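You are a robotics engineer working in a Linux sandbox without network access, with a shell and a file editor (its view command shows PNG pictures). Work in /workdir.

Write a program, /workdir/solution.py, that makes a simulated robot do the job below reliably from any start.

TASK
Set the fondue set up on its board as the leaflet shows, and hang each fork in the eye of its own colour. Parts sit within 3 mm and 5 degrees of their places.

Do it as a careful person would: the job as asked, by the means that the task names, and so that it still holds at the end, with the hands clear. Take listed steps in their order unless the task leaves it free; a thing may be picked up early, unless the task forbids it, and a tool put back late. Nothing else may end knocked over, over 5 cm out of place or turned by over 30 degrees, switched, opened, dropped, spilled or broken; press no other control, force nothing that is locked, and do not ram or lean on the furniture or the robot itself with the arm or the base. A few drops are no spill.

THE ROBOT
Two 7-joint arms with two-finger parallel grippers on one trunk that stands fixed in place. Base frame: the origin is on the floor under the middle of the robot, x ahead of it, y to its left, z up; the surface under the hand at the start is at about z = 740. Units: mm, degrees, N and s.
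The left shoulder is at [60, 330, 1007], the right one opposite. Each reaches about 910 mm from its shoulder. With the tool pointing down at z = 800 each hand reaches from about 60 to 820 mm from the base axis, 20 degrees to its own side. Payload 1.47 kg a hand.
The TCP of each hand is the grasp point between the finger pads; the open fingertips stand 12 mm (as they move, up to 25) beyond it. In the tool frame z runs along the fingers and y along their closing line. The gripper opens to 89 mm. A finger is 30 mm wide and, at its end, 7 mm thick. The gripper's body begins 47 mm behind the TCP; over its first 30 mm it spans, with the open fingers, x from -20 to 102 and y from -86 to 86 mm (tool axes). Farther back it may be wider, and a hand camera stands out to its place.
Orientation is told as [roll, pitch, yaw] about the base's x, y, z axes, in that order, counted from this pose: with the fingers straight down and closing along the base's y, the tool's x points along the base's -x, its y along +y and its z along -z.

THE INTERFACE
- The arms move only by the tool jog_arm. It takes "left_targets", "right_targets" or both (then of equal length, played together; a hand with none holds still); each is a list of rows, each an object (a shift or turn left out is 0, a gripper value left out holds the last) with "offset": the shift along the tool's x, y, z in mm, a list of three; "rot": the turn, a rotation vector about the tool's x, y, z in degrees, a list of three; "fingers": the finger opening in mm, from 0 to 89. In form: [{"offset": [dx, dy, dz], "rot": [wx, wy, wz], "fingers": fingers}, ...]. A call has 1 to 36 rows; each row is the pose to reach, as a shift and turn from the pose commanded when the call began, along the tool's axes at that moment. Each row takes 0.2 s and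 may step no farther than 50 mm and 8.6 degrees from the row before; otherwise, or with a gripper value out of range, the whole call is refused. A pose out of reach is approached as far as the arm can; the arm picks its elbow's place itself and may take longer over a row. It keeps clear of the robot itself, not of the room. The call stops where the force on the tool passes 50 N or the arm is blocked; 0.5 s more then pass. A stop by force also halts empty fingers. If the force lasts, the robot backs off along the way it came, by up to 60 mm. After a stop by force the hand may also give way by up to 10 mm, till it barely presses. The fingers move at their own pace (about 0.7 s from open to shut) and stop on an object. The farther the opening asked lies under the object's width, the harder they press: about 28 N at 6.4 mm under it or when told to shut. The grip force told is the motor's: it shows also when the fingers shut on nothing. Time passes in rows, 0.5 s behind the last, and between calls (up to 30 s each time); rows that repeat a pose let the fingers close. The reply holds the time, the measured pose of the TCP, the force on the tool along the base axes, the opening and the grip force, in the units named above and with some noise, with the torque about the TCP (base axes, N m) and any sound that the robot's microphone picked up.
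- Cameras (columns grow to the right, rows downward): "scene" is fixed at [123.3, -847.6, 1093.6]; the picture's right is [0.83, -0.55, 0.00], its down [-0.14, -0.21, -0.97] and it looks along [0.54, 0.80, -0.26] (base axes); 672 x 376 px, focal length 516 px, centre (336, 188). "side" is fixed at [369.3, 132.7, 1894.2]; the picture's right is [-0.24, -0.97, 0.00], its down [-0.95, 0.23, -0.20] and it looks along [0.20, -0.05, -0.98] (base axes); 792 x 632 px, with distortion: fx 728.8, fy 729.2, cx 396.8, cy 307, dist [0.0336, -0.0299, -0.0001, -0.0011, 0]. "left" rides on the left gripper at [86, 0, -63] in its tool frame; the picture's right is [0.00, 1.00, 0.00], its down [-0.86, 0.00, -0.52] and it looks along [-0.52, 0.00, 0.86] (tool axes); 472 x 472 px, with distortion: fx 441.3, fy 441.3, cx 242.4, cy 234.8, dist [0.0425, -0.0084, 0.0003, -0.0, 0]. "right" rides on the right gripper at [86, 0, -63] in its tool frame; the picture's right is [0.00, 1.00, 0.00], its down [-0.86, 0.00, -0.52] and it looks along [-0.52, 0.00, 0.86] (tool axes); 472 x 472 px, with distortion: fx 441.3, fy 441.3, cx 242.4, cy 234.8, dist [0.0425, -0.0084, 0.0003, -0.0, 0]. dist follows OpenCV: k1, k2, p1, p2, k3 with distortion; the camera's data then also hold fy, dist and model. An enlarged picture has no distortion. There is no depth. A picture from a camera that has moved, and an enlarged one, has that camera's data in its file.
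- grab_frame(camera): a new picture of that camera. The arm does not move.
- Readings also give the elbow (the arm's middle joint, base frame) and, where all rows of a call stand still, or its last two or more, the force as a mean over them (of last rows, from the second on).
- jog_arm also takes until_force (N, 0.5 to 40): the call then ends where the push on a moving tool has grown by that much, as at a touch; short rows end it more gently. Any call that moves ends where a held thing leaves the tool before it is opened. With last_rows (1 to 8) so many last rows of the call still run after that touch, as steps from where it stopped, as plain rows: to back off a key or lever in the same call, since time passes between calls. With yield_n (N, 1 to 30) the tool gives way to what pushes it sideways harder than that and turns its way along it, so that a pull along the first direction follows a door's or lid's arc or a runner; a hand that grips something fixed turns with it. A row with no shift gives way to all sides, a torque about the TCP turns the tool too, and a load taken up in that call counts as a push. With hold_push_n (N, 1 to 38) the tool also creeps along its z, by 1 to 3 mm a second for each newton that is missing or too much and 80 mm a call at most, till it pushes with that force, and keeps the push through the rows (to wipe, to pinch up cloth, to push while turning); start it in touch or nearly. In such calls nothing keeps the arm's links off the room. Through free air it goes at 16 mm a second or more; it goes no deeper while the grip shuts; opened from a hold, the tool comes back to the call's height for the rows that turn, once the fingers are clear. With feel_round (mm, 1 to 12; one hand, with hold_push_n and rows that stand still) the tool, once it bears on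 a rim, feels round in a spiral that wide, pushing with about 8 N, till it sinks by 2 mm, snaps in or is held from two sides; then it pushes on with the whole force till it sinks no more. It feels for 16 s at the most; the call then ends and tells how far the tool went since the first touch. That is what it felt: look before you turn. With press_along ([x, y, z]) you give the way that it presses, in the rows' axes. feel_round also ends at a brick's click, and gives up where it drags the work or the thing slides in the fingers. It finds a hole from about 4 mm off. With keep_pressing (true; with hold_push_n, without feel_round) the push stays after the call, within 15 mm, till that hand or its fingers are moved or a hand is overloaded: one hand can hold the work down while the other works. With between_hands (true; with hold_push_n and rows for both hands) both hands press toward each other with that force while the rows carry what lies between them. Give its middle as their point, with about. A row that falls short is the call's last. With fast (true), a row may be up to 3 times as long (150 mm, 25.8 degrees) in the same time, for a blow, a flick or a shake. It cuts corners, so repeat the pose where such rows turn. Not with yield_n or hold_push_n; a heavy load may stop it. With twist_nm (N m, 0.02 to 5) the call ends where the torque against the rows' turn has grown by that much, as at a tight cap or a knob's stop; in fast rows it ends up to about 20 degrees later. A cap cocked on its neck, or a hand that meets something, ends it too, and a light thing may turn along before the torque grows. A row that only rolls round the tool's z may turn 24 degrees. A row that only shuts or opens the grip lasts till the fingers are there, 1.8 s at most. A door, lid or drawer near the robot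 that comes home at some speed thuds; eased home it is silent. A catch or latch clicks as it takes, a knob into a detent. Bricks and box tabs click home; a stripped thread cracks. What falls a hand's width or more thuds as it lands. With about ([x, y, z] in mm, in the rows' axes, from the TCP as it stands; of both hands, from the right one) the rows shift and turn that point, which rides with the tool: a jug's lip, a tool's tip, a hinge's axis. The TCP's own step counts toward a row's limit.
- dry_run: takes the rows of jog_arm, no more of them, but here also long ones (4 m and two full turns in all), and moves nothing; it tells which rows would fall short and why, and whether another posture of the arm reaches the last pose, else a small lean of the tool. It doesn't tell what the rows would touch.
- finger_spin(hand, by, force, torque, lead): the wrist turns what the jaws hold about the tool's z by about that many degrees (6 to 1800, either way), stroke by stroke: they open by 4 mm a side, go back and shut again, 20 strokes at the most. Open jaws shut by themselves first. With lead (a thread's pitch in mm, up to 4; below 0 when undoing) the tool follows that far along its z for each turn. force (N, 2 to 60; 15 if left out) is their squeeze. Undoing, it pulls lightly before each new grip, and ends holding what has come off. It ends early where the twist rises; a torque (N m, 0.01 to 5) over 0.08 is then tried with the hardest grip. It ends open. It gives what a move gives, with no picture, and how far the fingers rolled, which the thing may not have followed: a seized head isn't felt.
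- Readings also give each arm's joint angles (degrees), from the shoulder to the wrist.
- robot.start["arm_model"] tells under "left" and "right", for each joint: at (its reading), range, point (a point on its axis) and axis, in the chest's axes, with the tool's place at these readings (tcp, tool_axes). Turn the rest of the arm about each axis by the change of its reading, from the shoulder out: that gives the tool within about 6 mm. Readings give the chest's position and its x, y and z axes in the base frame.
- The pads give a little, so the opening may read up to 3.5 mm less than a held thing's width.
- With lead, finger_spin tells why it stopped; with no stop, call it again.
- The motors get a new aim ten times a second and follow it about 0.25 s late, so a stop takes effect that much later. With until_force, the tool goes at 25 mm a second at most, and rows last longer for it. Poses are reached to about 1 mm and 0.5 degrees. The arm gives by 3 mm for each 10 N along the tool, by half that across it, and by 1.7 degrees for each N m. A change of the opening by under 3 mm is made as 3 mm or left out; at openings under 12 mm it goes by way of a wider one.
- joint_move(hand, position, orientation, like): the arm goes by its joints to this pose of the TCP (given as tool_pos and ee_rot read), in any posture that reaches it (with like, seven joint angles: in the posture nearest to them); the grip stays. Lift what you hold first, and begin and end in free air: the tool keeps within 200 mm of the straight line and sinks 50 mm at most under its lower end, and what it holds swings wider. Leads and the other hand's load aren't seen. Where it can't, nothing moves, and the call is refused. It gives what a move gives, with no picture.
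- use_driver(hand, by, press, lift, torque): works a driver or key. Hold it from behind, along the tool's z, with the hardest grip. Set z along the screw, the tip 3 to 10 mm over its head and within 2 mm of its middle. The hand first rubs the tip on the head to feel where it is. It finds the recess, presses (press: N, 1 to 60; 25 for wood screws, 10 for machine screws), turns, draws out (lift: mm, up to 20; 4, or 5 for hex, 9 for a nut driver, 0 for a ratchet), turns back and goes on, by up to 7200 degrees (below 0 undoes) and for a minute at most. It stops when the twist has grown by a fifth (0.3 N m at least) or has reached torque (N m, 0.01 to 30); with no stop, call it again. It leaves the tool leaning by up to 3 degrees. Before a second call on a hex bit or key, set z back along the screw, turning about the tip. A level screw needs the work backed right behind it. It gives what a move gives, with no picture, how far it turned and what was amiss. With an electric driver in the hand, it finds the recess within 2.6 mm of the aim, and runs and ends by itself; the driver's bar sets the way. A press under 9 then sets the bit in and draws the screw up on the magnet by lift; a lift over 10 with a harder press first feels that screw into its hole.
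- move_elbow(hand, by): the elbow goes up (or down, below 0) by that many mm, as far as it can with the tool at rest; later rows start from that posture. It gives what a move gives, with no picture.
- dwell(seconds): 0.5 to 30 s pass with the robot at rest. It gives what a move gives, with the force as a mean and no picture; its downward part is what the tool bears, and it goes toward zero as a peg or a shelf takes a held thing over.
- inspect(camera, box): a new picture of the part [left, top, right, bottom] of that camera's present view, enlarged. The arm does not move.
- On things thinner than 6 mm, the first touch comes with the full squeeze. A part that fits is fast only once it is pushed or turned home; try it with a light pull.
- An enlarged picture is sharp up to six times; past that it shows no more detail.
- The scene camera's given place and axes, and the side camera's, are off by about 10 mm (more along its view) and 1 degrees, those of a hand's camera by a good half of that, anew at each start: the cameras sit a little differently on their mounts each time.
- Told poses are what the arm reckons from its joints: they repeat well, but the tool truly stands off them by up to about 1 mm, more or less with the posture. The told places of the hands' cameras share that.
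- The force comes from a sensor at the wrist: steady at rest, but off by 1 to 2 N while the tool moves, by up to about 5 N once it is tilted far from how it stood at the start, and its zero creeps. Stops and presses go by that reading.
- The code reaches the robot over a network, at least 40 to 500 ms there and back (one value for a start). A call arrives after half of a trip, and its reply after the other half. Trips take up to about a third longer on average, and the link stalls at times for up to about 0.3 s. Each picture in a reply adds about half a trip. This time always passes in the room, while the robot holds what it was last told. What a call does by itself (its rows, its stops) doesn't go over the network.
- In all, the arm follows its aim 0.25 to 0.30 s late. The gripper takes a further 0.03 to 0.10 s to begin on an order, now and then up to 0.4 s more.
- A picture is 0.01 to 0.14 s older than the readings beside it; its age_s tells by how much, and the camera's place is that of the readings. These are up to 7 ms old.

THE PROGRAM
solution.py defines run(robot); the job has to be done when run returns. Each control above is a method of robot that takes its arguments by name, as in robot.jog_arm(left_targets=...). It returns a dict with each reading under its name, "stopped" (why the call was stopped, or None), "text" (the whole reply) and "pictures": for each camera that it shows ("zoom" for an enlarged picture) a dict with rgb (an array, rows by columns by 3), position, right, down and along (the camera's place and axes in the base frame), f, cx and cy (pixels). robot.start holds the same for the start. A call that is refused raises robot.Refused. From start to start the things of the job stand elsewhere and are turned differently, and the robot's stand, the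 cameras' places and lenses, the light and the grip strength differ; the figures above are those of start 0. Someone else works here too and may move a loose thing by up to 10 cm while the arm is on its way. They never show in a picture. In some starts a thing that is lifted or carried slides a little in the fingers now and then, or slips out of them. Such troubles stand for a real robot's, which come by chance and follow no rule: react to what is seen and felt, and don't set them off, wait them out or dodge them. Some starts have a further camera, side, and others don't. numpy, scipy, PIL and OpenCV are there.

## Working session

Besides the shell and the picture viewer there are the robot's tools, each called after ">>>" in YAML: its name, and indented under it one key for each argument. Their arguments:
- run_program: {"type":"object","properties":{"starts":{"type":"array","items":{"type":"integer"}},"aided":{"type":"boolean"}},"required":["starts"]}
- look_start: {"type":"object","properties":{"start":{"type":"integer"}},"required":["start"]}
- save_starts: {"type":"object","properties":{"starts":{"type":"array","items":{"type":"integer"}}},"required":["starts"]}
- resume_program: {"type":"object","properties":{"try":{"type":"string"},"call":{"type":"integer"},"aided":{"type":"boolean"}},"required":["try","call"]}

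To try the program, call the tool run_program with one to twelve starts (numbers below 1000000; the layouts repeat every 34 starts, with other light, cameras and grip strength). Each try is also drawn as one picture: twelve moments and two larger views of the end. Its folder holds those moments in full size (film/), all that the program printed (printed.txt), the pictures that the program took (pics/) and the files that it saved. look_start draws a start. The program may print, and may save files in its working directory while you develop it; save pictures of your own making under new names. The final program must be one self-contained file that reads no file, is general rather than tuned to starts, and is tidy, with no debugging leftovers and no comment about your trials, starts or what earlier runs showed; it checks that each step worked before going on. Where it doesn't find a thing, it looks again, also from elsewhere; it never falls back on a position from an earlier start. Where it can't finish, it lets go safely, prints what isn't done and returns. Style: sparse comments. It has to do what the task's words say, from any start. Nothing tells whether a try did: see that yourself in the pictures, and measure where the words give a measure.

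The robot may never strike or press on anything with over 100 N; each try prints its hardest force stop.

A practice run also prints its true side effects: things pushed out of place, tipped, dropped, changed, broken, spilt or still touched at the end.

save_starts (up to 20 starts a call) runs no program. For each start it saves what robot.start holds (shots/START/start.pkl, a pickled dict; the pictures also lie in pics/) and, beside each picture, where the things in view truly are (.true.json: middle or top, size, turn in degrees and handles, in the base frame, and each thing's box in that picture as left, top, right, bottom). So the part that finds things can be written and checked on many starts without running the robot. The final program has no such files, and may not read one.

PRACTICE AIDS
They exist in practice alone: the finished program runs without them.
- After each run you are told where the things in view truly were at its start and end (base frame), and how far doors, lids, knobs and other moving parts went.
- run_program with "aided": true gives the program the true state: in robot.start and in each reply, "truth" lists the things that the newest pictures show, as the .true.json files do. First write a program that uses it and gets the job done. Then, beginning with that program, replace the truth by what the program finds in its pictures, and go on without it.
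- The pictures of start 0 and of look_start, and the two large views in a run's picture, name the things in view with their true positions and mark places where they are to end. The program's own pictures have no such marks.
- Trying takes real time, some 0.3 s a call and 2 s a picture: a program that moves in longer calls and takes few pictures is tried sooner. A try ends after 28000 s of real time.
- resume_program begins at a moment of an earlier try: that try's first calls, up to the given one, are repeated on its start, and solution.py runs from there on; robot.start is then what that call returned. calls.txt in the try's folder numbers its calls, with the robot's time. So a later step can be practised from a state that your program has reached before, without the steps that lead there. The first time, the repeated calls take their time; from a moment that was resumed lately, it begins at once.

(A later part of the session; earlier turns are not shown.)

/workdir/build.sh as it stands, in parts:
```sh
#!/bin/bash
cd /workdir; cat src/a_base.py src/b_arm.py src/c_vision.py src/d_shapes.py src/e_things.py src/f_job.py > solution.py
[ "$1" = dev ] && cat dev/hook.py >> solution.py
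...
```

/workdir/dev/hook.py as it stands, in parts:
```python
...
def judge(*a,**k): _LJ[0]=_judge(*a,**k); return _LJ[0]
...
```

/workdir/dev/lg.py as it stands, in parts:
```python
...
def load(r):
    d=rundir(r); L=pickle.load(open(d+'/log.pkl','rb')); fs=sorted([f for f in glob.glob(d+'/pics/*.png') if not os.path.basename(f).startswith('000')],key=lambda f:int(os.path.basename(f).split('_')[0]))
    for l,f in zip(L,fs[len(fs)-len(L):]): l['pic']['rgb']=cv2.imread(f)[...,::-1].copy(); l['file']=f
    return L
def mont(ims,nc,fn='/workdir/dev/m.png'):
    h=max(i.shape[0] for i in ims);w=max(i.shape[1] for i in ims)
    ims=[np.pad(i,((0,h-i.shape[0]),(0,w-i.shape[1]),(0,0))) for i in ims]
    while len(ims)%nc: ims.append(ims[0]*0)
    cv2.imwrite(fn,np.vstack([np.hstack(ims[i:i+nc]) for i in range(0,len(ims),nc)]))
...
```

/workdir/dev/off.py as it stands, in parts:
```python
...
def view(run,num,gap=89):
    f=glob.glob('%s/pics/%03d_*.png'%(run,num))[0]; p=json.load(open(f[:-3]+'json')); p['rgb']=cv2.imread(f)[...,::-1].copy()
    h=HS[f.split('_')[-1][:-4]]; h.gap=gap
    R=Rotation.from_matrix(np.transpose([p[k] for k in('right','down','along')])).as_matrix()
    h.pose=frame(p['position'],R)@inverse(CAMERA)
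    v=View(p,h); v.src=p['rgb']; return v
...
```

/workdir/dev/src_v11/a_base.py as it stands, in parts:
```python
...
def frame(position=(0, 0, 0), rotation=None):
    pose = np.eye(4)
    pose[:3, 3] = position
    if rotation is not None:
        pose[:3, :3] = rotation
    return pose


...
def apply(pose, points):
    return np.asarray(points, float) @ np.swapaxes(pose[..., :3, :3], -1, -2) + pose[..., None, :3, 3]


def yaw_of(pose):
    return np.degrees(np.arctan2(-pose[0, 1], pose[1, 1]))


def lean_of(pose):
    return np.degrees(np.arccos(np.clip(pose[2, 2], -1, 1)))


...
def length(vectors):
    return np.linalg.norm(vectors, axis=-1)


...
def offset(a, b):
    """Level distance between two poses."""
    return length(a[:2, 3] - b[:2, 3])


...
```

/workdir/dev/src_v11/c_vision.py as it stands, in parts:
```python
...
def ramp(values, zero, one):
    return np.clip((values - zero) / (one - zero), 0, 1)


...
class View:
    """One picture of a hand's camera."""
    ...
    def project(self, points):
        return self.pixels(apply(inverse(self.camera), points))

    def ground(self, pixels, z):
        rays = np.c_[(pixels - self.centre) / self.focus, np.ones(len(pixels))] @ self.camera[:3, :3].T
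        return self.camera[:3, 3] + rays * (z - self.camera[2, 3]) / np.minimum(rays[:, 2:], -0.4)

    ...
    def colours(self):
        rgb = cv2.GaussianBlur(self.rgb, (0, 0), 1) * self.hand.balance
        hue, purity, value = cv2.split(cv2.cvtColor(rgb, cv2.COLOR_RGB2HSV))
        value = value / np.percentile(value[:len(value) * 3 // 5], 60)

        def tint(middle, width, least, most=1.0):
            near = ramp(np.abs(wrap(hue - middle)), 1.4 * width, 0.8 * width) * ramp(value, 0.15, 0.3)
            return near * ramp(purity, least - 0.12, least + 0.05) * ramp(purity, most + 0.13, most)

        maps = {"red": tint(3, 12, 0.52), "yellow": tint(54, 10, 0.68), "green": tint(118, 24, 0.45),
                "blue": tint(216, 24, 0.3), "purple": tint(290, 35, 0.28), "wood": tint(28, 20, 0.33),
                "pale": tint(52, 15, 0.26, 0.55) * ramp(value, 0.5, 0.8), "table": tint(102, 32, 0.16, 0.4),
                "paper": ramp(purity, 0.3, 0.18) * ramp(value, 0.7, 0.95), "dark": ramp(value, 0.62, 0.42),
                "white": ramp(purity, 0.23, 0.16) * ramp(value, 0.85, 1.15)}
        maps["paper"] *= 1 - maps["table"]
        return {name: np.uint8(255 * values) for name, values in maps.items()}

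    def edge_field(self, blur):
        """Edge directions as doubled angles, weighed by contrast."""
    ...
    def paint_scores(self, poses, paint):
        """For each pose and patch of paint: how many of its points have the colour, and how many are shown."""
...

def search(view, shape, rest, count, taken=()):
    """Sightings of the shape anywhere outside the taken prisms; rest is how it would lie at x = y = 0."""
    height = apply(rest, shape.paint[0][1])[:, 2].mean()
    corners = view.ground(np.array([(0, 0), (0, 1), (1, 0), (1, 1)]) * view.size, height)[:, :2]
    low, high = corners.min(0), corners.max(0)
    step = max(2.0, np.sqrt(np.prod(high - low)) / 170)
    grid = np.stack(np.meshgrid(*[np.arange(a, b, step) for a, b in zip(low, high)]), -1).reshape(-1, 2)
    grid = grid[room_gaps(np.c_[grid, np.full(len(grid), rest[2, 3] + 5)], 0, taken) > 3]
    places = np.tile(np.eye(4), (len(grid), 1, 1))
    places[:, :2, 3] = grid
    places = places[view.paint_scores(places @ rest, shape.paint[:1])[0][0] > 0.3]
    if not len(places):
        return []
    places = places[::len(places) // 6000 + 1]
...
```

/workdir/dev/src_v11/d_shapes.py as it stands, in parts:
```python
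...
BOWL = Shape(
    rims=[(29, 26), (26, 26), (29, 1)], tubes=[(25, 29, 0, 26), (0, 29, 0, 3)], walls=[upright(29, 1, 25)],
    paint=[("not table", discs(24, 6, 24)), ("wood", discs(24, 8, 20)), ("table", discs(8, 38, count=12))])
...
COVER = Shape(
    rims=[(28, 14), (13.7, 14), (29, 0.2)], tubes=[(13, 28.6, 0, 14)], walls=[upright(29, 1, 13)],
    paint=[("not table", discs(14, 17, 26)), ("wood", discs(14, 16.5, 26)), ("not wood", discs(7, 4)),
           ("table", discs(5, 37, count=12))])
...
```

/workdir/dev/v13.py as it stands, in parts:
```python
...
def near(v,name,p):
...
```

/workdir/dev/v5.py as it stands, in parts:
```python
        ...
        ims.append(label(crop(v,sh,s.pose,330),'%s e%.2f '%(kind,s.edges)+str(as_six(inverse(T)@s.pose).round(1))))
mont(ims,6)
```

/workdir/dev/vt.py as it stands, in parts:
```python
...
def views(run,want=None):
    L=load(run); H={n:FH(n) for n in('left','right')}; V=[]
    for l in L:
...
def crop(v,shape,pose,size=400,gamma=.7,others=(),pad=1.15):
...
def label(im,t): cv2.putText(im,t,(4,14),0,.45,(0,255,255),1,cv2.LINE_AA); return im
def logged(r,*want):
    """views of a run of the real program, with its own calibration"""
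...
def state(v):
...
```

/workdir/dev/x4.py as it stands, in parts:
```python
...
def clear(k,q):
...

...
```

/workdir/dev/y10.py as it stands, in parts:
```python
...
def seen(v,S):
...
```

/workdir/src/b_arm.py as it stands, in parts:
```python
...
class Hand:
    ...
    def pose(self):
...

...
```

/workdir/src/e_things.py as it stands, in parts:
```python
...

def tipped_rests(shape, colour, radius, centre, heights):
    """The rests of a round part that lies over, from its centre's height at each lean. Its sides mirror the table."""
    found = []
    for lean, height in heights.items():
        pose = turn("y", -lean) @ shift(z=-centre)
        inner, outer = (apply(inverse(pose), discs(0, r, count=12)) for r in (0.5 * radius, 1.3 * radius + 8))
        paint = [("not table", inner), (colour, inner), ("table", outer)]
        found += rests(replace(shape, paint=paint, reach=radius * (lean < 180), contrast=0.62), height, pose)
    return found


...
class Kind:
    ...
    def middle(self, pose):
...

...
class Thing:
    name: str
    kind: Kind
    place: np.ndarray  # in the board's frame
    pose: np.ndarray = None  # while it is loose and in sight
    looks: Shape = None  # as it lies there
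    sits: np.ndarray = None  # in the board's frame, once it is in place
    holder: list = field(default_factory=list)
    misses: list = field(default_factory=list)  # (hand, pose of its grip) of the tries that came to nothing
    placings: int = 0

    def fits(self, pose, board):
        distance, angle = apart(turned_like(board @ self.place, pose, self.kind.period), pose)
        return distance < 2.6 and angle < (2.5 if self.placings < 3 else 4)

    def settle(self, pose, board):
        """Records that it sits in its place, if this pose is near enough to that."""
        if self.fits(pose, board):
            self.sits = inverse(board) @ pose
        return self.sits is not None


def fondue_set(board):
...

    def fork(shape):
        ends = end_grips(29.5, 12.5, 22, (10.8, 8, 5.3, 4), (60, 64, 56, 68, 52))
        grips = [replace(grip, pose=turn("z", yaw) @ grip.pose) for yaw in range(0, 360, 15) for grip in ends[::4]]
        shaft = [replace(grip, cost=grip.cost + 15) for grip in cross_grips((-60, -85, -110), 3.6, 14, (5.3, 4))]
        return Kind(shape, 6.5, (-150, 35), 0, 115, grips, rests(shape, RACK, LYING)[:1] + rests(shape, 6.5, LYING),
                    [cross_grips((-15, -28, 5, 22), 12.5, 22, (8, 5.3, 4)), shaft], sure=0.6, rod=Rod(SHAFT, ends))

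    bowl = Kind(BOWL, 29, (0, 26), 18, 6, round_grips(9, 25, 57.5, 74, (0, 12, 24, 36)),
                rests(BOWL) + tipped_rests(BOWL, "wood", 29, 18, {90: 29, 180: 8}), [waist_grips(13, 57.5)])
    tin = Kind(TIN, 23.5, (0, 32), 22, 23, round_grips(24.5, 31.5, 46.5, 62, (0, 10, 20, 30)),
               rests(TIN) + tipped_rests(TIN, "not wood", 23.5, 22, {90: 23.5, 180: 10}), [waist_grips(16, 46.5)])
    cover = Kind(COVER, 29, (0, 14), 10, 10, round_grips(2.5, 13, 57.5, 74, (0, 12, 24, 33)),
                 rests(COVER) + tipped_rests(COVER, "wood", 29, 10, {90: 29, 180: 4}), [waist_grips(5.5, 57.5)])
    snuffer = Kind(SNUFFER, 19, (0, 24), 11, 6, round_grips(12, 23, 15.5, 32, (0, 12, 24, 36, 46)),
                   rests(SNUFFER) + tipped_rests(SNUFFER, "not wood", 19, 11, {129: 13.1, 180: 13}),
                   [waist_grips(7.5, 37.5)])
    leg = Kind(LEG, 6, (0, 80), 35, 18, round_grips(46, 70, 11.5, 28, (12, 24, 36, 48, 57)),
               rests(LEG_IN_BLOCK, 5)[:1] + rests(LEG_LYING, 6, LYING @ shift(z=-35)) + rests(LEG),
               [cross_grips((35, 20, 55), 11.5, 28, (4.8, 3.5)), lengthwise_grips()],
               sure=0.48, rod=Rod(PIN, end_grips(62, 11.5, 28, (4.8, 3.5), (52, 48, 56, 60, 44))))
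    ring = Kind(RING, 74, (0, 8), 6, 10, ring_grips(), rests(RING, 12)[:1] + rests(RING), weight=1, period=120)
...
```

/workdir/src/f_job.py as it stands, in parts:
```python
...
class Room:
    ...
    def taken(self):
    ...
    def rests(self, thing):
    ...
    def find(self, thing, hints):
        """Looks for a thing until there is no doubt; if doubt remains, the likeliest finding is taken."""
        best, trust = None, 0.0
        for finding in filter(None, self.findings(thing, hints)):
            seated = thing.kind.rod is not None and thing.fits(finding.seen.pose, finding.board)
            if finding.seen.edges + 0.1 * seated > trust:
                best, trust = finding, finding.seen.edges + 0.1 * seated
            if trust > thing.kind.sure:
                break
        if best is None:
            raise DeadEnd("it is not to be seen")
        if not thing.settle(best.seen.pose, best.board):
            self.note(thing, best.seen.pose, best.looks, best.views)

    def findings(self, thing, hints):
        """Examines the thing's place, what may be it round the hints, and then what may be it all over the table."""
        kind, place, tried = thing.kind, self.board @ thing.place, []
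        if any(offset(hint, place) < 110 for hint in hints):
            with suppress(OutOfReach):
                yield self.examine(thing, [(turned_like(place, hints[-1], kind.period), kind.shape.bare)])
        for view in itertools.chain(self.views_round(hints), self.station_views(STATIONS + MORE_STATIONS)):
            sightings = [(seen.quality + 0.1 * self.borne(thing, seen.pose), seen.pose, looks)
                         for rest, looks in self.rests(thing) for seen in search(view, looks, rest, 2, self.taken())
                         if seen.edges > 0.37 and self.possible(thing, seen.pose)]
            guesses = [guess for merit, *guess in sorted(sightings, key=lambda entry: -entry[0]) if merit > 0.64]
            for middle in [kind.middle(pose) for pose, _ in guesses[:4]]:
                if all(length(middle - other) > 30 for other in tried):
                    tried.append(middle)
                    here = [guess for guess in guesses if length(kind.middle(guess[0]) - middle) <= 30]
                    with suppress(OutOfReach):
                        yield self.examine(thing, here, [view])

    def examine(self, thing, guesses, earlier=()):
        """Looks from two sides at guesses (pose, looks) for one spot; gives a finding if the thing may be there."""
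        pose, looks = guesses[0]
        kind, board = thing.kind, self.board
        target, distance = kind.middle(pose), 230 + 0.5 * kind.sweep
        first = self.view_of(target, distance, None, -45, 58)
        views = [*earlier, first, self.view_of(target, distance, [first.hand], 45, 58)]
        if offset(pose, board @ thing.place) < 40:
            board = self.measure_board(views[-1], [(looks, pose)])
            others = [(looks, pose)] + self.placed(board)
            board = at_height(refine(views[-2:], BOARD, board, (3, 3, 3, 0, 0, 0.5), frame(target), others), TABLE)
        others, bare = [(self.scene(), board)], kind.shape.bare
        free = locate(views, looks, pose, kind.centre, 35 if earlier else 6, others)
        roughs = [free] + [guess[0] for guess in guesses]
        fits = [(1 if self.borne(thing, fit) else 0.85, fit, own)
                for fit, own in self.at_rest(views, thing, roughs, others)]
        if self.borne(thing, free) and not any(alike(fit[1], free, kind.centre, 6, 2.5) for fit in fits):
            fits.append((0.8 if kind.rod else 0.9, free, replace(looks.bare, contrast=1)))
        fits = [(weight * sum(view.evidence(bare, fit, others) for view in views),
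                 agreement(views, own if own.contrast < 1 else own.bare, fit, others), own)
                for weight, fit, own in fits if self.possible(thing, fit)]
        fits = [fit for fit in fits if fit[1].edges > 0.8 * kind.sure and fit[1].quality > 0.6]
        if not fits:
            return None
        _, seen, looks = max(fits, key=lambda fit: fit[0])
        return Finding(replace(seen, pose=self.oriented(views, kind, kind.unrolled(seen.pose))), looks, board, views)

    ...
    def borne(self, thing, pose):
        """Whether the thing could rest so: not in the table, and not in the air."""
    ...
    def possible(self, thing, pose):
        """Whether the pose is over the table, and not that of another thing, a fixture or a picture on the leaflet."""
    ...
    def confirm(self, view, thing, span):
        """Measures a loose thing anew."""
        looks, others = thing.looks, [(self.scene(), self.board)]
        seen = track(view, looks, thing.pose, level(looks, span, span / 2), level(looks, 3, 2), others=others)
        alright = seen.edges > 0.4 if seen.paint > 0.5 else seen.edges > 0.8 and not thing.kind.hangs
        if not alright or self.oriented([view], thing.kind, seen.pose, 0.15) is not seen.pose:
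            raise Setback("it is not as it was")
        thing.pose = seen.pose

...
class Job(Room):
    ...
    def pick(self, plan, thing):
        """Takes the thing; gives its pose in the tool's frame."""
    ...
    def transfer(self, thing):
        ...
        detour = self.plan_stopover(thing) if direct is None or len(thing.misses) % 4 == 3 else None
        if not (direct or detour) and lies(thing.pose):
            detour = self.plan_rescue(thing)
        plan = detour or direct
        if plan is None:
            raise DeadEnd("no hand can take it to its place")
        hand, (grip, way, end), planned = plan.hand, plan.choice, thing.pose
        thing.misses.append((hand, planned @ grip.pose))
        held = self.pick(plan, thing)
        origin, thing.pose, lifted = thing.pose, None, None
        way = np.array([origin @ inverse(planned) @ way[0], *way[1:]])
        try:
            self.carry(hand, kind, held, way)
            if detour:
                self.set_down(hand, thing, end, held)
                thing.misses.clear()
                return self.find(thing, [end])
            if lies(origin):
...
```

```bash
cd /workdir && python - <<'E'
def sub(p,old,new):
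    s=open(p).read(); assert s.count(old)==1,(s.count(old),old); open(p,'w').write(s.replace(old,new))
v='src/c_vision.py'
sub(v,'''        maps["paper"] *= 1 - maps["table"]
''','''        maps["paper"] *= 1 - maps["table"]
        maps["plain"] = maps["table"] * ramp(cv2.GaussianBlur(length(self.edge_field(0)), (0, 0), 3), 0.3, 0.12)
''')
sub(v,'''def search(view, shape, rest, count, taken=()):
    """Sightings of the shape anywhere outside the taken prisms; rest is how it would lie at x = y = 0."""
    height = apply(rest, shape.paint[0][1])[:, 2].mean()
    corners = view.ground(np.array([(0, 0), (0, 1), (1, 0), (1, 1)]) * view.size, height)[:, :2]
    low, high = corners.min(0), corners.max(0)
''','''def search(view, shape, rest, count, taken=(), near=None):
    """Sightings of the shape outside the taken prisms, anywhere or near a point; rest is how it lies at x = y = 0."""
    height = apply(rest, shape.paint[0][1])[:, 2].mean()
    corners = view.ground(np.array([(0, 0), (0, 1), (1, 0), (1, 1)]) * view.size, height)[:, :2]
    low, high = (corners.min(0), corners.max(0)) if near is None else (near[:2] - 24, near[:2] + 24)
''')
sub('src/e_things.py','paint = [("not table", inner), (colour, inner), ("table", outer)]','paint = [("not plain", inner), (colour, inner), ("table", outer)]')
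f='src/f_job.py'
sub(f,'''            sightings = [(seen.quality + 0.1 * self.borne(thing, seen.pose), seen.pose, looks)
                         for rest, looks in self.rests(thing) for seen in search(view, looks, rest, 2, self.taken())
                         if seen.edges > 0.37 and self.possible(thing, seen.pose)]
            guesses = [guess for merit, *guess in sorted(sightings, key=lambda entry: -entry[0]) if merit > 0.64]
''','''            guesses = self.guesses(thing, view)
''')
sub(f,'''    def examine(self, thing, guesses, earlier=()):
''','''    def guesses(self, thing, view, near=None):
        """(pose, looks) of what may be the thing in this picture, the likeliest first."""
        sightings = [(seen.quality + 0.1 * self.borne(thing, seen.pose), seen.pose, looks)
                     for rest, looks in self.rests(thing) for seen in search(view, looks, rest, 2, self.taken(), near)
                     if seen.edges > 0.37 and self.possible(thing, seen.pose)]
        return [guess for merit, *guess in sorted(sightings, key=lambda entry: -entry[0]) if merit > 0.64]

    def examine(self, thing, guesses, earlier=()):
''')
sub(f,'''        roughs = [free] + [guess[0] for guess in guesses]
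''','''        if earlier and not kind.rod:
            guesses = guesses + [guess for view in views[1:] for guess in self.guesses(thing, view, target)[:2]]
        roughs = [free] + [guess[0] for guess in guesses]
''')
sub(f,"else seen.edges > 0.8 and not thing.kind.hangs","else seen.edges > 0.7 and not thing.kind.hangs")
E
cd dev && cat > q8.py <<'E'
# replay finds of round parts: search hits and examine results.  argv: src dir, runs
import sys,glob,time
from vt import *
exec(''.join(open(sys.argv[1]+'/'+f).read() for f in ('a_base.py','b_arm.py','c_vision.py','d_shapes.py','e_things.py','f_job.py')))
import vt; vt.View=View; vt.Job=Job; vt.fondue_set=fondue_set; cv2.setNumThreads(1)
def guesses(J,t,v):
    S=[(s.quality+0.1*J.borne(t,s.pose),s.pose,l) for r,l in J.rests(t) for s in search(v,l,r,2,J.taken()) if s.edges>.37 and J.possible(t,s.pose)]
    return [g for m,*g in sorted(S,key=lambda e:-e[0]) if m>.64]
TN=dict(snuffer='burner snuffer',fuel_tin='fuel tin',burner_bowl='burner bowl',burner_cover='burner cover')
for r in sorted(sum([glob.glob(a) for a in sys.argv[2:]],[])):
    V=[v for v in logged(r,'find','examine') if v.tag.split()[1] in TN]; last=None; i=0
    while i<len(V):
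        v=V[i]; n=v.tag.split()[1]; J,TT=state(v); t=TT[n]; t.pose=t.sits=None; J.brink=280
        T=[np.array(x['centre']) for x in v.l['truth'] if x['name']==TN[n]]; t0=time.time()
        if v.tag.startswith('find'):
            G=guesses(J,t,v); last=v; i+=1
            if T:
                u=v.project(T[0][None])[0]
                if 25<u[0]<445 and 25<u[1]<330: print(r[-11:],v.l['call'],'find',n,'rank',[k for k,g in enumerate(G) if length(t.kind.middle(g[0])[:2]-T[0][:2])<20][:1],'of',len(G),'%.0fs'%(time.time()-t0),flush=True)
            continue
        if i+1>=len(V) or not V[i+1].tag.startswith('examine') or not np.allclose(V[i+1].l['extra']['pose'],v.l['extra']['pose']): i+=1; continue
        q=[v,V[i+1]]; i+=2; e=v.l['extra']
        if not e.get('n_earlier') or last is None: continue
        m=t.kind.middle(e['pose']); here=[g for g in G if length(t.kind.middle(g[0])-m)<=30]
        if not here: continue
        J.view_of=lambda *a,**k:q.pop(0)
        try: f=J.examine(t,here,[last])
        except Setback: f=None
        true=bool(T) and length(m[:2]-T[0][:2])<30
        print(r[-11:],v.l['call'],'examine',n,'TRUE' if true else 'false',f and 'e%.2f lean %.0f yaw %.0f err %s'%(f.seen.edges,lean_of(f.seen.pose),yaw_of(f.seen.pose),T and (t.kind.middle(f.seen.pose)-T[0]).round()),'%.0fs'%(time.time()-t0),flush=True)
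E
(timeout 570 python q8.py src_v11 '../runs/051*' '../runs/025_start81' > q8a.txt 2>&1 &) ; timeout 570 python q8.py ../src '../runs/051*' '../runs/025_start81' > q8b.txt 2>&1; sleep 2; echo OLD; grep -v "false None" q8a.txt; echo NEW; grep -v "false None" q8b.txt; grep -c "false None" q8a.txt q8b.txt
```

```text
OLD
NEW
q8a.txt:0
q8b.txt:0
bash: 17019 Killed                     timeout 570 python q8.py ../src '../runs/051*' '../runs/025_start81' > q8b.txt 2>&1
```

```bash
cd /workdir/dev && pkill -f q8.py; free -m | head -2; python - <<'E'
s=open('q8.py').read()
s=s.replace("""    V=[v for v in logged(r,'find','examine') if v.tag.split()[1] in TN]; last=None; i=0
""","""    V=Lazy(r); last=None; i=0
""").replace("""TN=dict(""","""class Lazy:
    def __init__(s,r):
        L=pickle.load(open(r+'/log.pkl','rb')); fs=sorted([f for f in glob.glob(r+'/pics/*.png') if not os.path.basename(f).startswith('000')],key=lambda f:int(os.path.basename(f).split('_')[0]))
        s.M=L[-1]['extra']['mounts']; s.L=[(l,f) for l,f in zip(L,fs[len(fs)-len(L):]) if l['tag'].split()[0] in('find','examine') and l['tag'].split()[1] in TN]
    def __len__(s): return len(s.L)
    def __getitem__(s,i):
        l,f=s.L[i]; h=FH(l['hand']); h.mount,h.balance=s.M[h.name]; r=l['read']; h.gap=r[h.name+'_finger_gap']; h.pose=frame(r[h.name+'_tool_pos'])
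        v=View(dict(l['pic'],rgb=cv2.imread(f)[...,::-1].copy()),h); v.tag=l['tag']; v.l=l; return v
TN=dict(""",1)
open('q8.py','w').write(s)
E
(timeout 400 python q8.py src_v11 '../runs/051*' '../runs/025_start81' > q8a.txt 2>&1 &) ; timeout 400 python q8.py ../src '../runs/051*' '../runs/025_start81' > q8b.txt 2>&1; sleep 2; echo OLD; grep -v "false None" q8a.txt; echo NEW; grep -v "false None" q8b.txt; grep -c "false None" q8a.txt q8b.txt
```

```text
               total        used        free      shared  buff/cache   available
Mem:            3984         255        3815          13          76        3729
OLD
025_start81 1451 examine snuffer false e0.54 lean 180 yaw -0 err [ 722. -219.  695.] 1s
025_start81 1528 examine snuffer false e0.55 lean 129 yaw -135 err [ 728. -214.  695.] 1s
NEW
025_start81 200 examine snuffer false e0.55 lean 129 yaw -149 err [ 727. -215.  695.] 3s
025_start81 259 examine snuffer false e0.56 lean 129 yaw -109 err [ 721. -215.  695.] 3s
025_start81 271 examine snuffer false e0.72 lean 129 yaw -1 err [694. 103. 715.] 3s
025_start81 513 examine snuffer false e0.55 lean 129 yaw 132 err [ 725. -221.  695.] 3s
025_start81 597 examine snuffer false e0.69 lean 129 yaw -1 err [693. 100. 715.] 3s
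025_start81 765 examine snuffer false e0.63 lean 102 yaw -0 err [701.  14. 719.] 3s
025_start81 842 examine snuffer false e0.70 lean 129 yaw -1 err [694. 102. 715.] 2s
025_start81 1048 examine snuffer false e0.58 lean 129 yaw -145 err [ 729. -214.  695.] 3s
025_start81 1060 examine snuffer false e0.71 lean 129 yaw -1 err [694.  95. 715.] 3s
025_start81 1092 examine snuffer false e0.54 lean 129 yaw -37 err [501. 386. 715.] 3s
025_start81 1233 examine snuffer false e0.63 lean 102 yaw -0 err [701.  10. 723.] 2s
025_start81 1292 examine snuffer false e0.69 lean 129 yaw -1 err [695. 102. 715.] 3s
q8a.txt:120
q8b.txt:59
```

```bash
cd /workdir/dev && (timeout 300 python q8.py src_v11 '../runs/051*' > q8a.txt 2>&1 &) ; timeout 300 python q8.py ../src '../runs/051*' > q8b.txt 2>&1; sleep 1; echo OLD; grep -v "false None" q8a.txt; echo NEW; grep -v "false None" q8b.txt; grep -c "false None" q8a.txt q8b.txt
```

```text
OLD
/051_start0 148 find snuffer rank [0] of 3 2s
/051_start0 151 examine snuffer TRUE e0.83 lean 0 yaw -0 err [-0. -1. -1.] 1s
051_start14 76 find burner_bowl rank [0] of 8 2s
051_start14 80 examine burner_bowl TRUE e0.96 lean 0 yaw -0 err [ 2. -1.  5.] 1s
051_start14 140 find burner_cover rank [0] of 8 2s
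051_start14 144 examine burner_cover TRUE e1.00 lean 0 yaw 0 err [ 1. -1.  3.] 1s
051_start14 194 find snuffer rank [0] of 8 2s
051_start14 197 examine snuffer TRUE e0.83 lean 0 yaw -0 err [-0. -1. -1.] 2s
051_start20 149 find snuffer rank [] of 1 1s
051_start20 179 find snuffer rank [] of 10 2s
051_start20 219 find snuffer rank [3] of 6 1s
051_start20 235 examine snuffer TRUE e0.97 lean 129 yaw 17 err [1. 0. 0.] 1s
051_start20 259 find snuffer rank [0] of 3 1s
051_start20 262 examine snuffer TRUE e0.84 lean 129 yaw -2 err [ 1. -0.  1.] 1s
051_start20 289 find snuffer rank [0] of 8 1s
051_start20 292 examine snuffer TRUE e0.79 lean 0 yaw -0 err [ 1.  1. -1.] 2s
051_start20 314 find snuffer rank [0] of 6 1s
051_start20 317 examine snuffer TRUE e0.80 lean 0 yaw 0 err [ 1. -0. -1.] 2s
051_start29 110 find burner_cover rank [0] of 6 2s
051_start29 113 examine burner_cover TRUE e0.99 lean 0 yaw -0 err [1. 1. 3.] 2s
051_start29 172 find snuffer rank [] of 0 2s
051_start29 190 find snuffer rank [] of 9 2s
051_start29 257 find snuffer rank [] of 9 2s
051_start29 357 find snuffer rank [] of 6 2s
051_start29 370 examine snuffer false e0.54 lean 120 yaw -2 err [195. 126.  34.] 1s
051_start29 381 examine snuffer TRUE e0.56 lean 129 yaw 166 err [-3. -4.  0.] 1s
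051_start29 431 find snuffer rank [] of 4 1s
051_start29 444 find snuffer rank [] of 3 2s
051_start29 457 find snuffer rank [] of 1 2s
051_start29 460 find snuffer rank [] of 5 2s
051_start29 481 find snuffer rank [] of 8 1s
051_start29 525 find snuffer rank [] of 8 2s
051_start29 628 find snuffer rank [] of 5 2s
051_start29 641 examine snuffer TRUE e0.63 lean 129 yaw 164 err [-2. -2.  0.] 1s
051_start29 698 find snuffer rank [] of 3 1s
051_start29 716 find snuffer rank [0] of 3 2s
051_start29 719 examine snuffer TRUE e1.17 lean 129 yaw 77 err [-0.  1.  0.] 1s
051_start29 758 find snuffer rank [0] of 10 2s
051_start29 761 examine snuffer TRUE e0.81 lean 0 yaw 0 err [-0. -0. -1.] 2s
/051_start6 145 find snuffer rank [0] of 3 1s
/051_start6 148 examine snuffer TRUE e0.73 lean 129 yaw 4 err [ 1. -0.  0.] 1s
/051_start6 173 find snuffer rank [0] of 5 1s
/051_start6 177 examine snuffer TRUE e0.82 lean 129 yaw -1 err [ 0. -1.  1.] 1s
/051_start6 205 find snuffer rank [0] of 10 2s
/051_start6 208 examine snuffer TRUE e0.82 lean 0 yaw 0 err [-0. -1. -1.] 2s
/051_start9 135 find snuffer rank [0] of 3 1s
/051_start9 138 examine snuffer TRUE e0.74 lean 129 yaw -10 err [ 0. -1.  0.] 1s
/051_start9 166 find snuffer rank [0] of 3 1s
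/051_start9 169 examine snuffer TRUE e0.77 lean 129 yaw -3 err [-0. -0.  1.] 1s
/051_start9 196 find snuffer rank [0] of 9 1s
/051_start9 199 examine snuffer TRUE e0.82 lean 0 yaw 0 err [ 0. -0. -1.] 2s
NEW
/051_start0 148 find snuffer rank [0] of 4 2s
/051_start0 151 examine snuffer TRUE e0.83 lean 0 yaw -0 err [-0. -1. -1.] 3s
051_start14 76 find burner_bowl rank [0] of 9 2s
051_start14 80 examine burner_bowl TRUE e0.96 lean 0 yaw -0 err [ 2. -1.  5.] 3s
051_start14 140 find burner_cover rank [0] of 7 2s
051_start14 144 examine burner_cover TRUE e1.00 lean 0 yaw 0 err [ 1. -1.  3.] 3s
051_start14 194 find snuffer rank [0] of 7 2s
051_start14 197 examine snuffer TRUE e0.83 lean 0 yaw -0 err [-0. -1. -1.] 4s
051_start20 149 find snuffer rank [0] of 4 1s
051_start20 179 find snuffer rank [] of 10 1s
051_start20 219 find snuffer rank [] of 5 2s
051_start20 259 find snuffer rank [0] of 6 2s
051_start20 262 examine snuffer TRUE e0.84 lean 129 yaw -2 err [ 1. -0.  1.] 3s
051_start20 289 find snuffer rank [0] of 9 2s
051_start20 292 examine snuffer TRUE e0.79 lean 0 yaw -0 err [ 1.  1. -1.] 4s
051_start20 314 find snuffer rank [0] of 9 2s
051_start20 317 examine snuffer TRUE e0.80 lean 0 yaw 0 err [ 1. -0. -1.] 4s
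051_start29 110 find burner_cover rank [0] of 8 2s
051_start29 113 examine burner_cover TRUE e0.99 lean 0 yaw -0 err [1. 1. 3.] 3s
051_start29 172 find snuffer rank [0] of 6 2s
051_start29 190 find snuffer rank [0] of 10 1s
051_start29 194 examine snuffer false e0.66 lean 85 yaw -176 err [204.  60.  19.] 3s
051_start29 246 examine snuffer false e0.57 lean 129 yaw -3 err [189.  13.  20.] 3s
051_start29 257 find snuffer rank [7] of 10 2s
051_start29 357 find snuffer rank [4] of 7 2s
051_start29 360 examine snuffer false e0.88 lean 129 yaw 1 err [178. 150.  20.] 2s
051_start29 381 examine snuffer TRUE e0.82 lean 129 yaw 136 err [-0.  1.  0.] 3s
051_start29 431 find snuffer rank [2] of 6 2s
051_start29 444 find snuffer rank [0] of 7 2s
051_start29 457 find snuffer rank [0] of 6 2s
051_start29 460 find snuffer rank [2] of 8 2s
051_start29 463 examine snuffer false e0.78 lean 129 yaw -2 err [200. 135.  20.] 3s
051_start29 481 find snuffer rank [2] of 10 1s
051_start29 514 examine snuffer false e0.57 lean 129 yaw -2 err [189.  13.  20.] 3s
051_start29 525 find snuffer rank [5] of 9 2s
051_start29 628 find snuffer rank [4] of 7 1s
051_start29 631 examine snuffer false e0.62 lean 130 yaw -2 err [188. 150.  28.] 2s
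051_start29 641 examine snuffer TRUE e0.83 lean 129 yaw 136 err [-0.  1.  0.] 3s
051_start29 698 find snuffer rank [2] of 6 1s
051_start29 716 find snuffer rank [0] of 6 2s
051_start29 719 examine snuffer TRUE e1.17 lean 129 yaw 77 err [-0.  1.  0.] 3s
051_start29 758 find snuffer rank [0] of 9 1s
051_start29 761 examine snuffer TRUE e0.81 lean 0 yaw 0 err [-0. -0. -1.] 4s
/051_start6 145 find snuffer rank [0] of 6 2s
/051_start6 148 examine snuffer TRUE e0.73 lean 129 yaw 4 err [ 1. -0.  0.] 3s
/051_start6 173 find snuffer rank [0] of 8 2s
/051_start6 177 examine snuffer TRUE e0.82 lean 129 yaw -1 err [ 0. -1.  1.] 3s
/051_start6 205 find snuffer rank [0] of 10 2s
/051_start6 208 examine snuffer TRUE e0.82 lean 0 yaw 0 err [-0. -1. -1.] 3s
/051_start9 135 find snuffer rank [0] of 6 2s
/051_start9 138 examine snuffer TRUE e0.74 lean 129 yaw -10 err [ 0. -1.  0.] 3s
/051_start9 166 find snuffer rank [0] of 5 2s
/051_start9 169 examine snuffer TRUE e0.77 lean 129 yaw -3 err [-0. -0.  1.] 3s
/051_start9 196 find snuffer rank [0] of 9 2s
/051_start9 199 examine snuffer TRUE e0.82 lean 0 yaw 0 err [ 0. -0. -1.] 4s
q8a.txt:43
q8b.txt:18
```

```bash
cd /workdir/dev && python - <<'E'
s=open('q8.py').read()
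s=s.replace("        print(r[-11:],v.l['call'],'examine'","        if f and f.looks.contrast<1: OUT.append((r[-11:],v.l['call'],true,f)); ims+=[label(crop(w,f.looks,f.seen.pose,230,pad=2),'%s %.2f p%.2f'%(true,judge(w,f.looks,f.seen.pose).edges,judge(w,f.looks.bare,f.seen.pose).paint)) for w in f.views]; print('   paint',f.seen.paint,[ (lambda h,c:(h/np.maximum(c,.01)).ravel())(*w.paint_scores(f.seen.pose[None],f.looks.paint)) for w in f.views])\n        print(r[-11:],v.l['call'],'examine'")
s=s.replace("TN=dict(snuffer","OUT=[]; ims=[]\nTN=dict(snuffer")+"mont(ims,6)\n"
s=s.replace("            G=guesses(J,t,v); last=v; i+=1\n            if T:","            last=v; G=None; i+=1\n            if 0:").replace("        m=t.kind.middle(e['pose']);","        if v.l['call'] not in CALLS: continue\n        G=guesses(J,t,last); m=t.kind.middle(e['pose']);").replace("OUT=[];","CALLS=(194,246,360,381,463,631,641,719,148,138,262,235,169,177); OUT=[];")
open('q9.py','w').write(s)
E
timeout 300 python q9.py ../src '../runs/051_start29' '../runs/051_start[69]'
```

```text
051_start29 194 examine snuffer false e0.66 lean 85 yaw -176 err [204.  60.  19.] 4s
   paint 0.7341503202915192 [array([0.7 , 0.67]), array([1.  , 0.67]), array([0.87, 0.5 ])]
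051_start29 246 examine snuffer false e0.57 lean 129 yaw -3 err [189.  13.  20.] 5s
051_start29 262 examine snuffer false None 5s
   paint 0.6696623067061106 [array([1. , 0.4]), array([1.  , 0.31]), array([1.  , 0.31])]
051_start29 360 examine snuffer false e0.88 lean 129 yaw 1 err [178. 150.  20.] 4s
   paint 0.9647558223870066 [array([1.  , 0.99, 1.  ]), array([1.  , 0.98, 0.92]), array([1.  , 0.99, 0.83])]
051_start29 381 examine snuffer TRUE e0.82 lean 129 yaw 136 err [-0.  1.  0.] 5sTraceback (most recent call last):
  File "/workdir/dev/q9.py", line 40, in <module>
    if f and f.looks.contrast<1: OUT.append((r[-11:],v.l['call'],true,f)); ims+=[label(crop(w,f.looks,f.seen.pose,230,pad=2),'%s %.2f p%.2f'%(true,judge(w,f.looks,f.seen.pose).edges,judge(w,f.looks.bare,f.seen.pose).paint)) for w in f.views]; print('   paint',f.seen.paint,[ (lambda h,c:(h/np.maximum(c,.01)).ravel())(*w.paint_scores(f.seen.pose[None],f.looks.paint)) for w in f.views])
                                                                                       ~~~~^^^^^^^^^^^^^^^^^^^^^^^^^^^^^^^^^
  File "/workdir/dev/vt.py", line 56, in crop
    P=v.project(apply(pose,v.outline(shape,pose,others,3)[0])); lo,hi=P.min(0),P.max(0); c=(lo+hi)/2; w=(hi-lo).max()*pad+8; sc=size/w
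                                                                      ~~~~~^^^
    return umr_minimum(a, axis, None, out, keepdims, initial, where)
ValueError: zero-size array to reduction operation minimum which has no identity
```

View /workdir/dev/m.png

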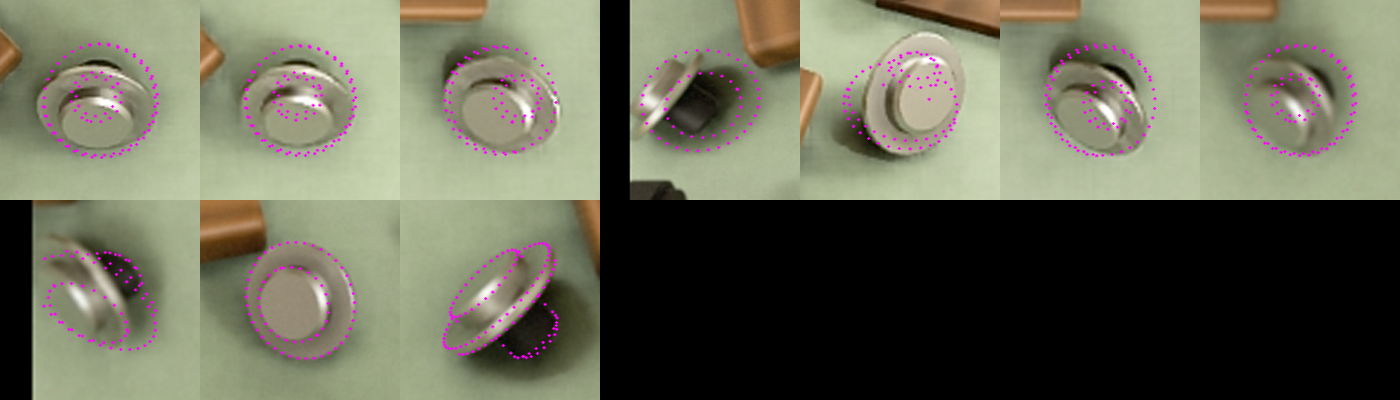

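```bash
cd /workdir && python - <<'E'
def sub(p,old,new,n=1):
    s=open(p).read(); assert s.count(old)==n,(s.count(old),old); open(p,'w').write(s.replace(old,new))
v='src/c_vision.py'
sub(v,'''        maps["plain"] = maps["table"] * ramp(cv2.GaussianBlur(length(self.edge_field(0)), (0, 0), 3), 0.3, 0.12)
''','''        smooth = ramp(cv2.GaussianBlur(length(self.edge_field(0)), (0, 0), 3), 0.3, 0.12)
        maps["ground"] = np.maximum(maps["table"] * smooth, maps["wood"])
''')
e='src/e_things.py'
sub(e,'paint = [("not plain", inner), (colour, inner), ("table", outer)]','paint = [(colour, inner) for colour in colours] + [("table", outer)]')
sub(e,'def tipped_rests(shape, colour,','def tipped_rests(shape, colours,')
sub(e,'"not wood"','steel',2)
sub(e,'tipped_rests(BOWL, "wood"','tipped_rests(BOWL, wood'); sub(e,'tipped_rests(COVER, "wood"','tipped_rests(COVER, wood')
sub(e,'''    bowl = Kind(BOWL''','''    wood, steel = ["not table", "wood"], ["not ground"]
    bowl = Kind(BOWL''')
E
cd dev; (timeout 300 python q8.py ../src '../runs/051_start[0269]' '../runs/051_start20' '../runs/02[01]_start58' '../runs/019_start58' > q8a.txt 2>&1 &) ; timeout 300 python q8.py ../src '../runs/051_start29' > q8b.txt 2>&1; sleep 1;  grep -v "false None" q8a.txt; echo NEW; grep -v "false None" q8b.txt; grep -c "false None" q8a.txt q8b.txt
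```

```text
019_start58 98 examine snuffer TRUE e1.27 lean 129 yaw -178 err [-1. -0.  0.] 3s
019_start58 123 find snuffer rank [0] of 6 1s
019_start58 127 examine snuffer TRUE e0.78 lean 129 yaw -3 err [1. 1. 1.] 3s
019_start58 134 find snuffer rank [0] of 6 1s
019_start58 137 find snuffer rank [0] of 6 1s
019_start58 207 find snuffer rank [0] of 6 1s
019_start58 441 find snuffer rank [0] of 6 1s
019_start58 445 examine snuffer TRUE e0.76 lean 129 yaw -3 err [1. 1. 1.] 3s
019_start58 503 find snuffer rank [0] of 7 1s
019_start58 699 find snuffer rank [0] of 5 1s
NEW
051_start29 110 find burner_cover rank [0] of 6 2s
051_start29 113 examine burner_cover TRUE e0.99 lean 0 yaw -0 err [1. 1. 3.] 3s
051_start29 172 find snuffer rank [0] of 6 1s
051_start29 190 find snuffer rank [0] of 10 1s
051_start29 194 examine snuffer false e0.66 lean 85 yaw -176 err [204.  60.  19.] 2s
051_start29 257 find snuffer rank [5] of 9 1s
051_start29 357 find snuffer rank [4] of 7 1s
051_start29 381 examine snuffer TRUE e0.82 lean 129 yaw 136 err [-0.  1.  0.] 3s
051_start29 431 find snuffer rank [3] of 6 1s
051_start29 444 find snuffer rank [0] of 7 1s
051_start29 457 find snuffer rank [0] of 5 1s
051_start29 460 find snuffer rank [2] of 9 2s
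051_start29 463 examine snuffer false e0.78 lean 129 yaw -2 err [200. 135.  20.] 2s
051_start29 481 find snuffer rank [1] of 9 2s
051_start29 525 find snuffer rank [4] of 9 1s
051_start29 628 find snuffer rank [4] of 7 1s
051_start29 631 examine snuffer false e0.72 lean 129 yaw -16 err [195. 146.  20.] 2s
051_start29 641 examine snuffer TRUE e0.83 lean 129 yaw 135 err [-0.  1.  0.] 3s
051_start29 698 find snuffer rank [3] of 7 1s
051_start29 716 find snuffer rank [0] of 5 1s
051_start29 719 examine snuffer TRUE e1.17 lean 129 yaw 77 err [-0.  1.  0.] 3s
051_start29 758 find snuffer rank [0] of 10 1s
051_start29 761 examine snuffer TRUE e0.81 lean 0 yaw 0 err [-0. -0. -1.] 4s
q8a.txt:20
q8b.txt:16
```

```bash
cd /workdir && pkill -f q8.py; python - <<'E'
def sub(p,old,new,n=1):
    s=open(p).read(); assert s.count(old)==n,(s.count(old),old); open(p,'w').write(s.replace(old,new))
f='src/f_job.py'
sub(f,'''            seated = thing.kind.rod is not None and thing.fits(finding.seen.pose, finding.board)
            if finding.seen.edges + 0.1 * seated > trust:
                best, trust = finding, finding.seen.edges + 0.1 * seated
''','''            seated = thing.kind.rod is not None and thing.fits(finding.seen.pose, finding.board)
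            let_downs = sum(offset(finding.seen.pose, pose) < 15 for pose in thing.blanks)
            merit = (finding.seen.edges + 0.1 * seated) * 0.85 ** let_downs
            if merit > trust:
                best, trust = finding, merit
''')
sub(f,'''        held = self.pick(plan, thing)
        origin,''','''        thing.blanks.append(planned)
        held = self.pick(plan, thing)
        thing.blanks.clear()
        origin,''')
sub('src/e_things.py','''    placings: int = 0
''','''    blanks: list = field(default_factory=list)  # poses at which it was seen, and then could not be taken
    placings: int = 0
''')
E
cd dev; (timeout 200 python q8.py ../src '../runs/051_start[069]' '../runs/051_start14' > q8a.txt 2>&1 &) ; timeout 200 python q8.py ../src '../runs/051_start20' > q8b.txt 2>&1; sleep 25;  grep -v "false None" q8a.txt; echo NEW; grep -v "false None" q8b.txt
```

```text
/051_start0 148 find snuffer rank [0] of 4 1s
/051_start0 151 examine snuffer TRUE e0.83 lean 0 yaw -0 err [-0. -1. -1.] 3s
051_start14 76 find burner_bowl rank [0] of 8 2s
051_start14 80 examine burner_bowl TRUE e0.96 lean 0 yaw -0 err [ 2. -1.  5.] 3s
051_start14 140 find burner_cover rank [0] of 8 2s
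051_start14 144 examine burner_cover TRUE e1.00 lean 0 yaw 0 err [ 1. -1.  3.] 3s
051_start14 194 find snuffer rank [0] of 7 1s
051_start14 197 examine snuffer TRUE e0.83 lean 0 yaw -0 err [-0. -1. -1.] 4s
/051_start6 145 find snuffer rank [0] of 6 1s
/051_start6 148 examine snuffer TRUE e0.73 lean 129 yaw 4 err [ 1. -0.  0.] 3s
/051_start6 173 find snuffer rank [0] of 7 1s
/051_start6 177 examine snuffer TRUE e0.82 lean 129 yaw -1 err [ 0. -1.  1.] 3s
/051_start6 205 find snuffer rank [0] of 10 1s
/051_start6 208 examine snuffer TRUE e0.82 lean 0 yaw 0 err [-0. -1. -1.] 4s
/051_start9 135 find snuffer rank [0] of 5 2s
/051_start9 138 examine snuffer TRUE e0.74 lean 129 yaw -10 err [ 0. -1.  0.] 3s
/051_start9 166 find snuffer rank [0] of 5 1s
/051_start9 169 examine snuffer TRUE e0.77 lean 129 yaw -3 err [-0. -0.  1.] 3s
/051_start9 196 find snuffer rank [0] of 9 1s
/051_start9 199 examine snuffer TRUE e0.82 lean 0 yaw 0 err [ 0. -0. -1.] 4s
NEW
051_start20 149 find snuffer rank [] of 1 1s
051_start20 179 find snuffer rank [] of 10 1s
051_start20 219 find snuffer rank [] of 5 1s
051_start20 259 find snuffer rank [0] of 6 1s
051_start20 262 examine snuffer TRUE e0.84 lean 129 yaw -2 err [ 1. -0.  1.] 3s
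051_start20 289 find snuffer rank [0] of 9 1s
051_start20 292 examine snuffer TRUE e0.79 lean 0 yaw -0 err [ 1.  1. -1.] 4s
051_start20 314 find snuffer rank [0] of 9 1s
051_start20 317 examine snuffer TRUE e0.80 lean 0 yaw 0 err [ 1. -0. -1.] 4s
```

```bash
cd /workdir/dev && cat > q10.py <<'E'
import sys; sys.argv=['x','../src']
exec(open('q8.py').read())
ims=[]
for r,calls in (('../runs/051_start20',(149,179,219,235)),('../runs/051_start29',(172,357,431))):
    V=Lazy(r)
    for i,(l,f) in enumerate(V.L):
        if l['call'] in calls:
            v=V[i]; T=[np.array(x['centre']) for x in l['truth'] if x['name']=='burner snuffer']; u=v.project(T[0][None])[0].astype(int)
            g=np.sqrt(sum((cv2.Sobel(v.lab,-1,i,1-i,scale=1/8)**2).sum(-1) for i in (0,1))); b=cv2.GaussianBlur(g,(0,0),3)
            row=[(v.rgb[...,::-1]*255).astype(np.uint8)]+[cv2.cvtColor(np.uint8(np.clip(m,0,255)),cv2.COLOR_GRAY2BGR) for m in (v.colours['ground'],b*40)]
            x0,y0=np.clip(u-100,0,272); ims.append(np.vstack([m[y0:y0+200,x0:x0+200] for m in row]))
mont(ims,7)
E
python q10.py
```

```text
(no output)
```

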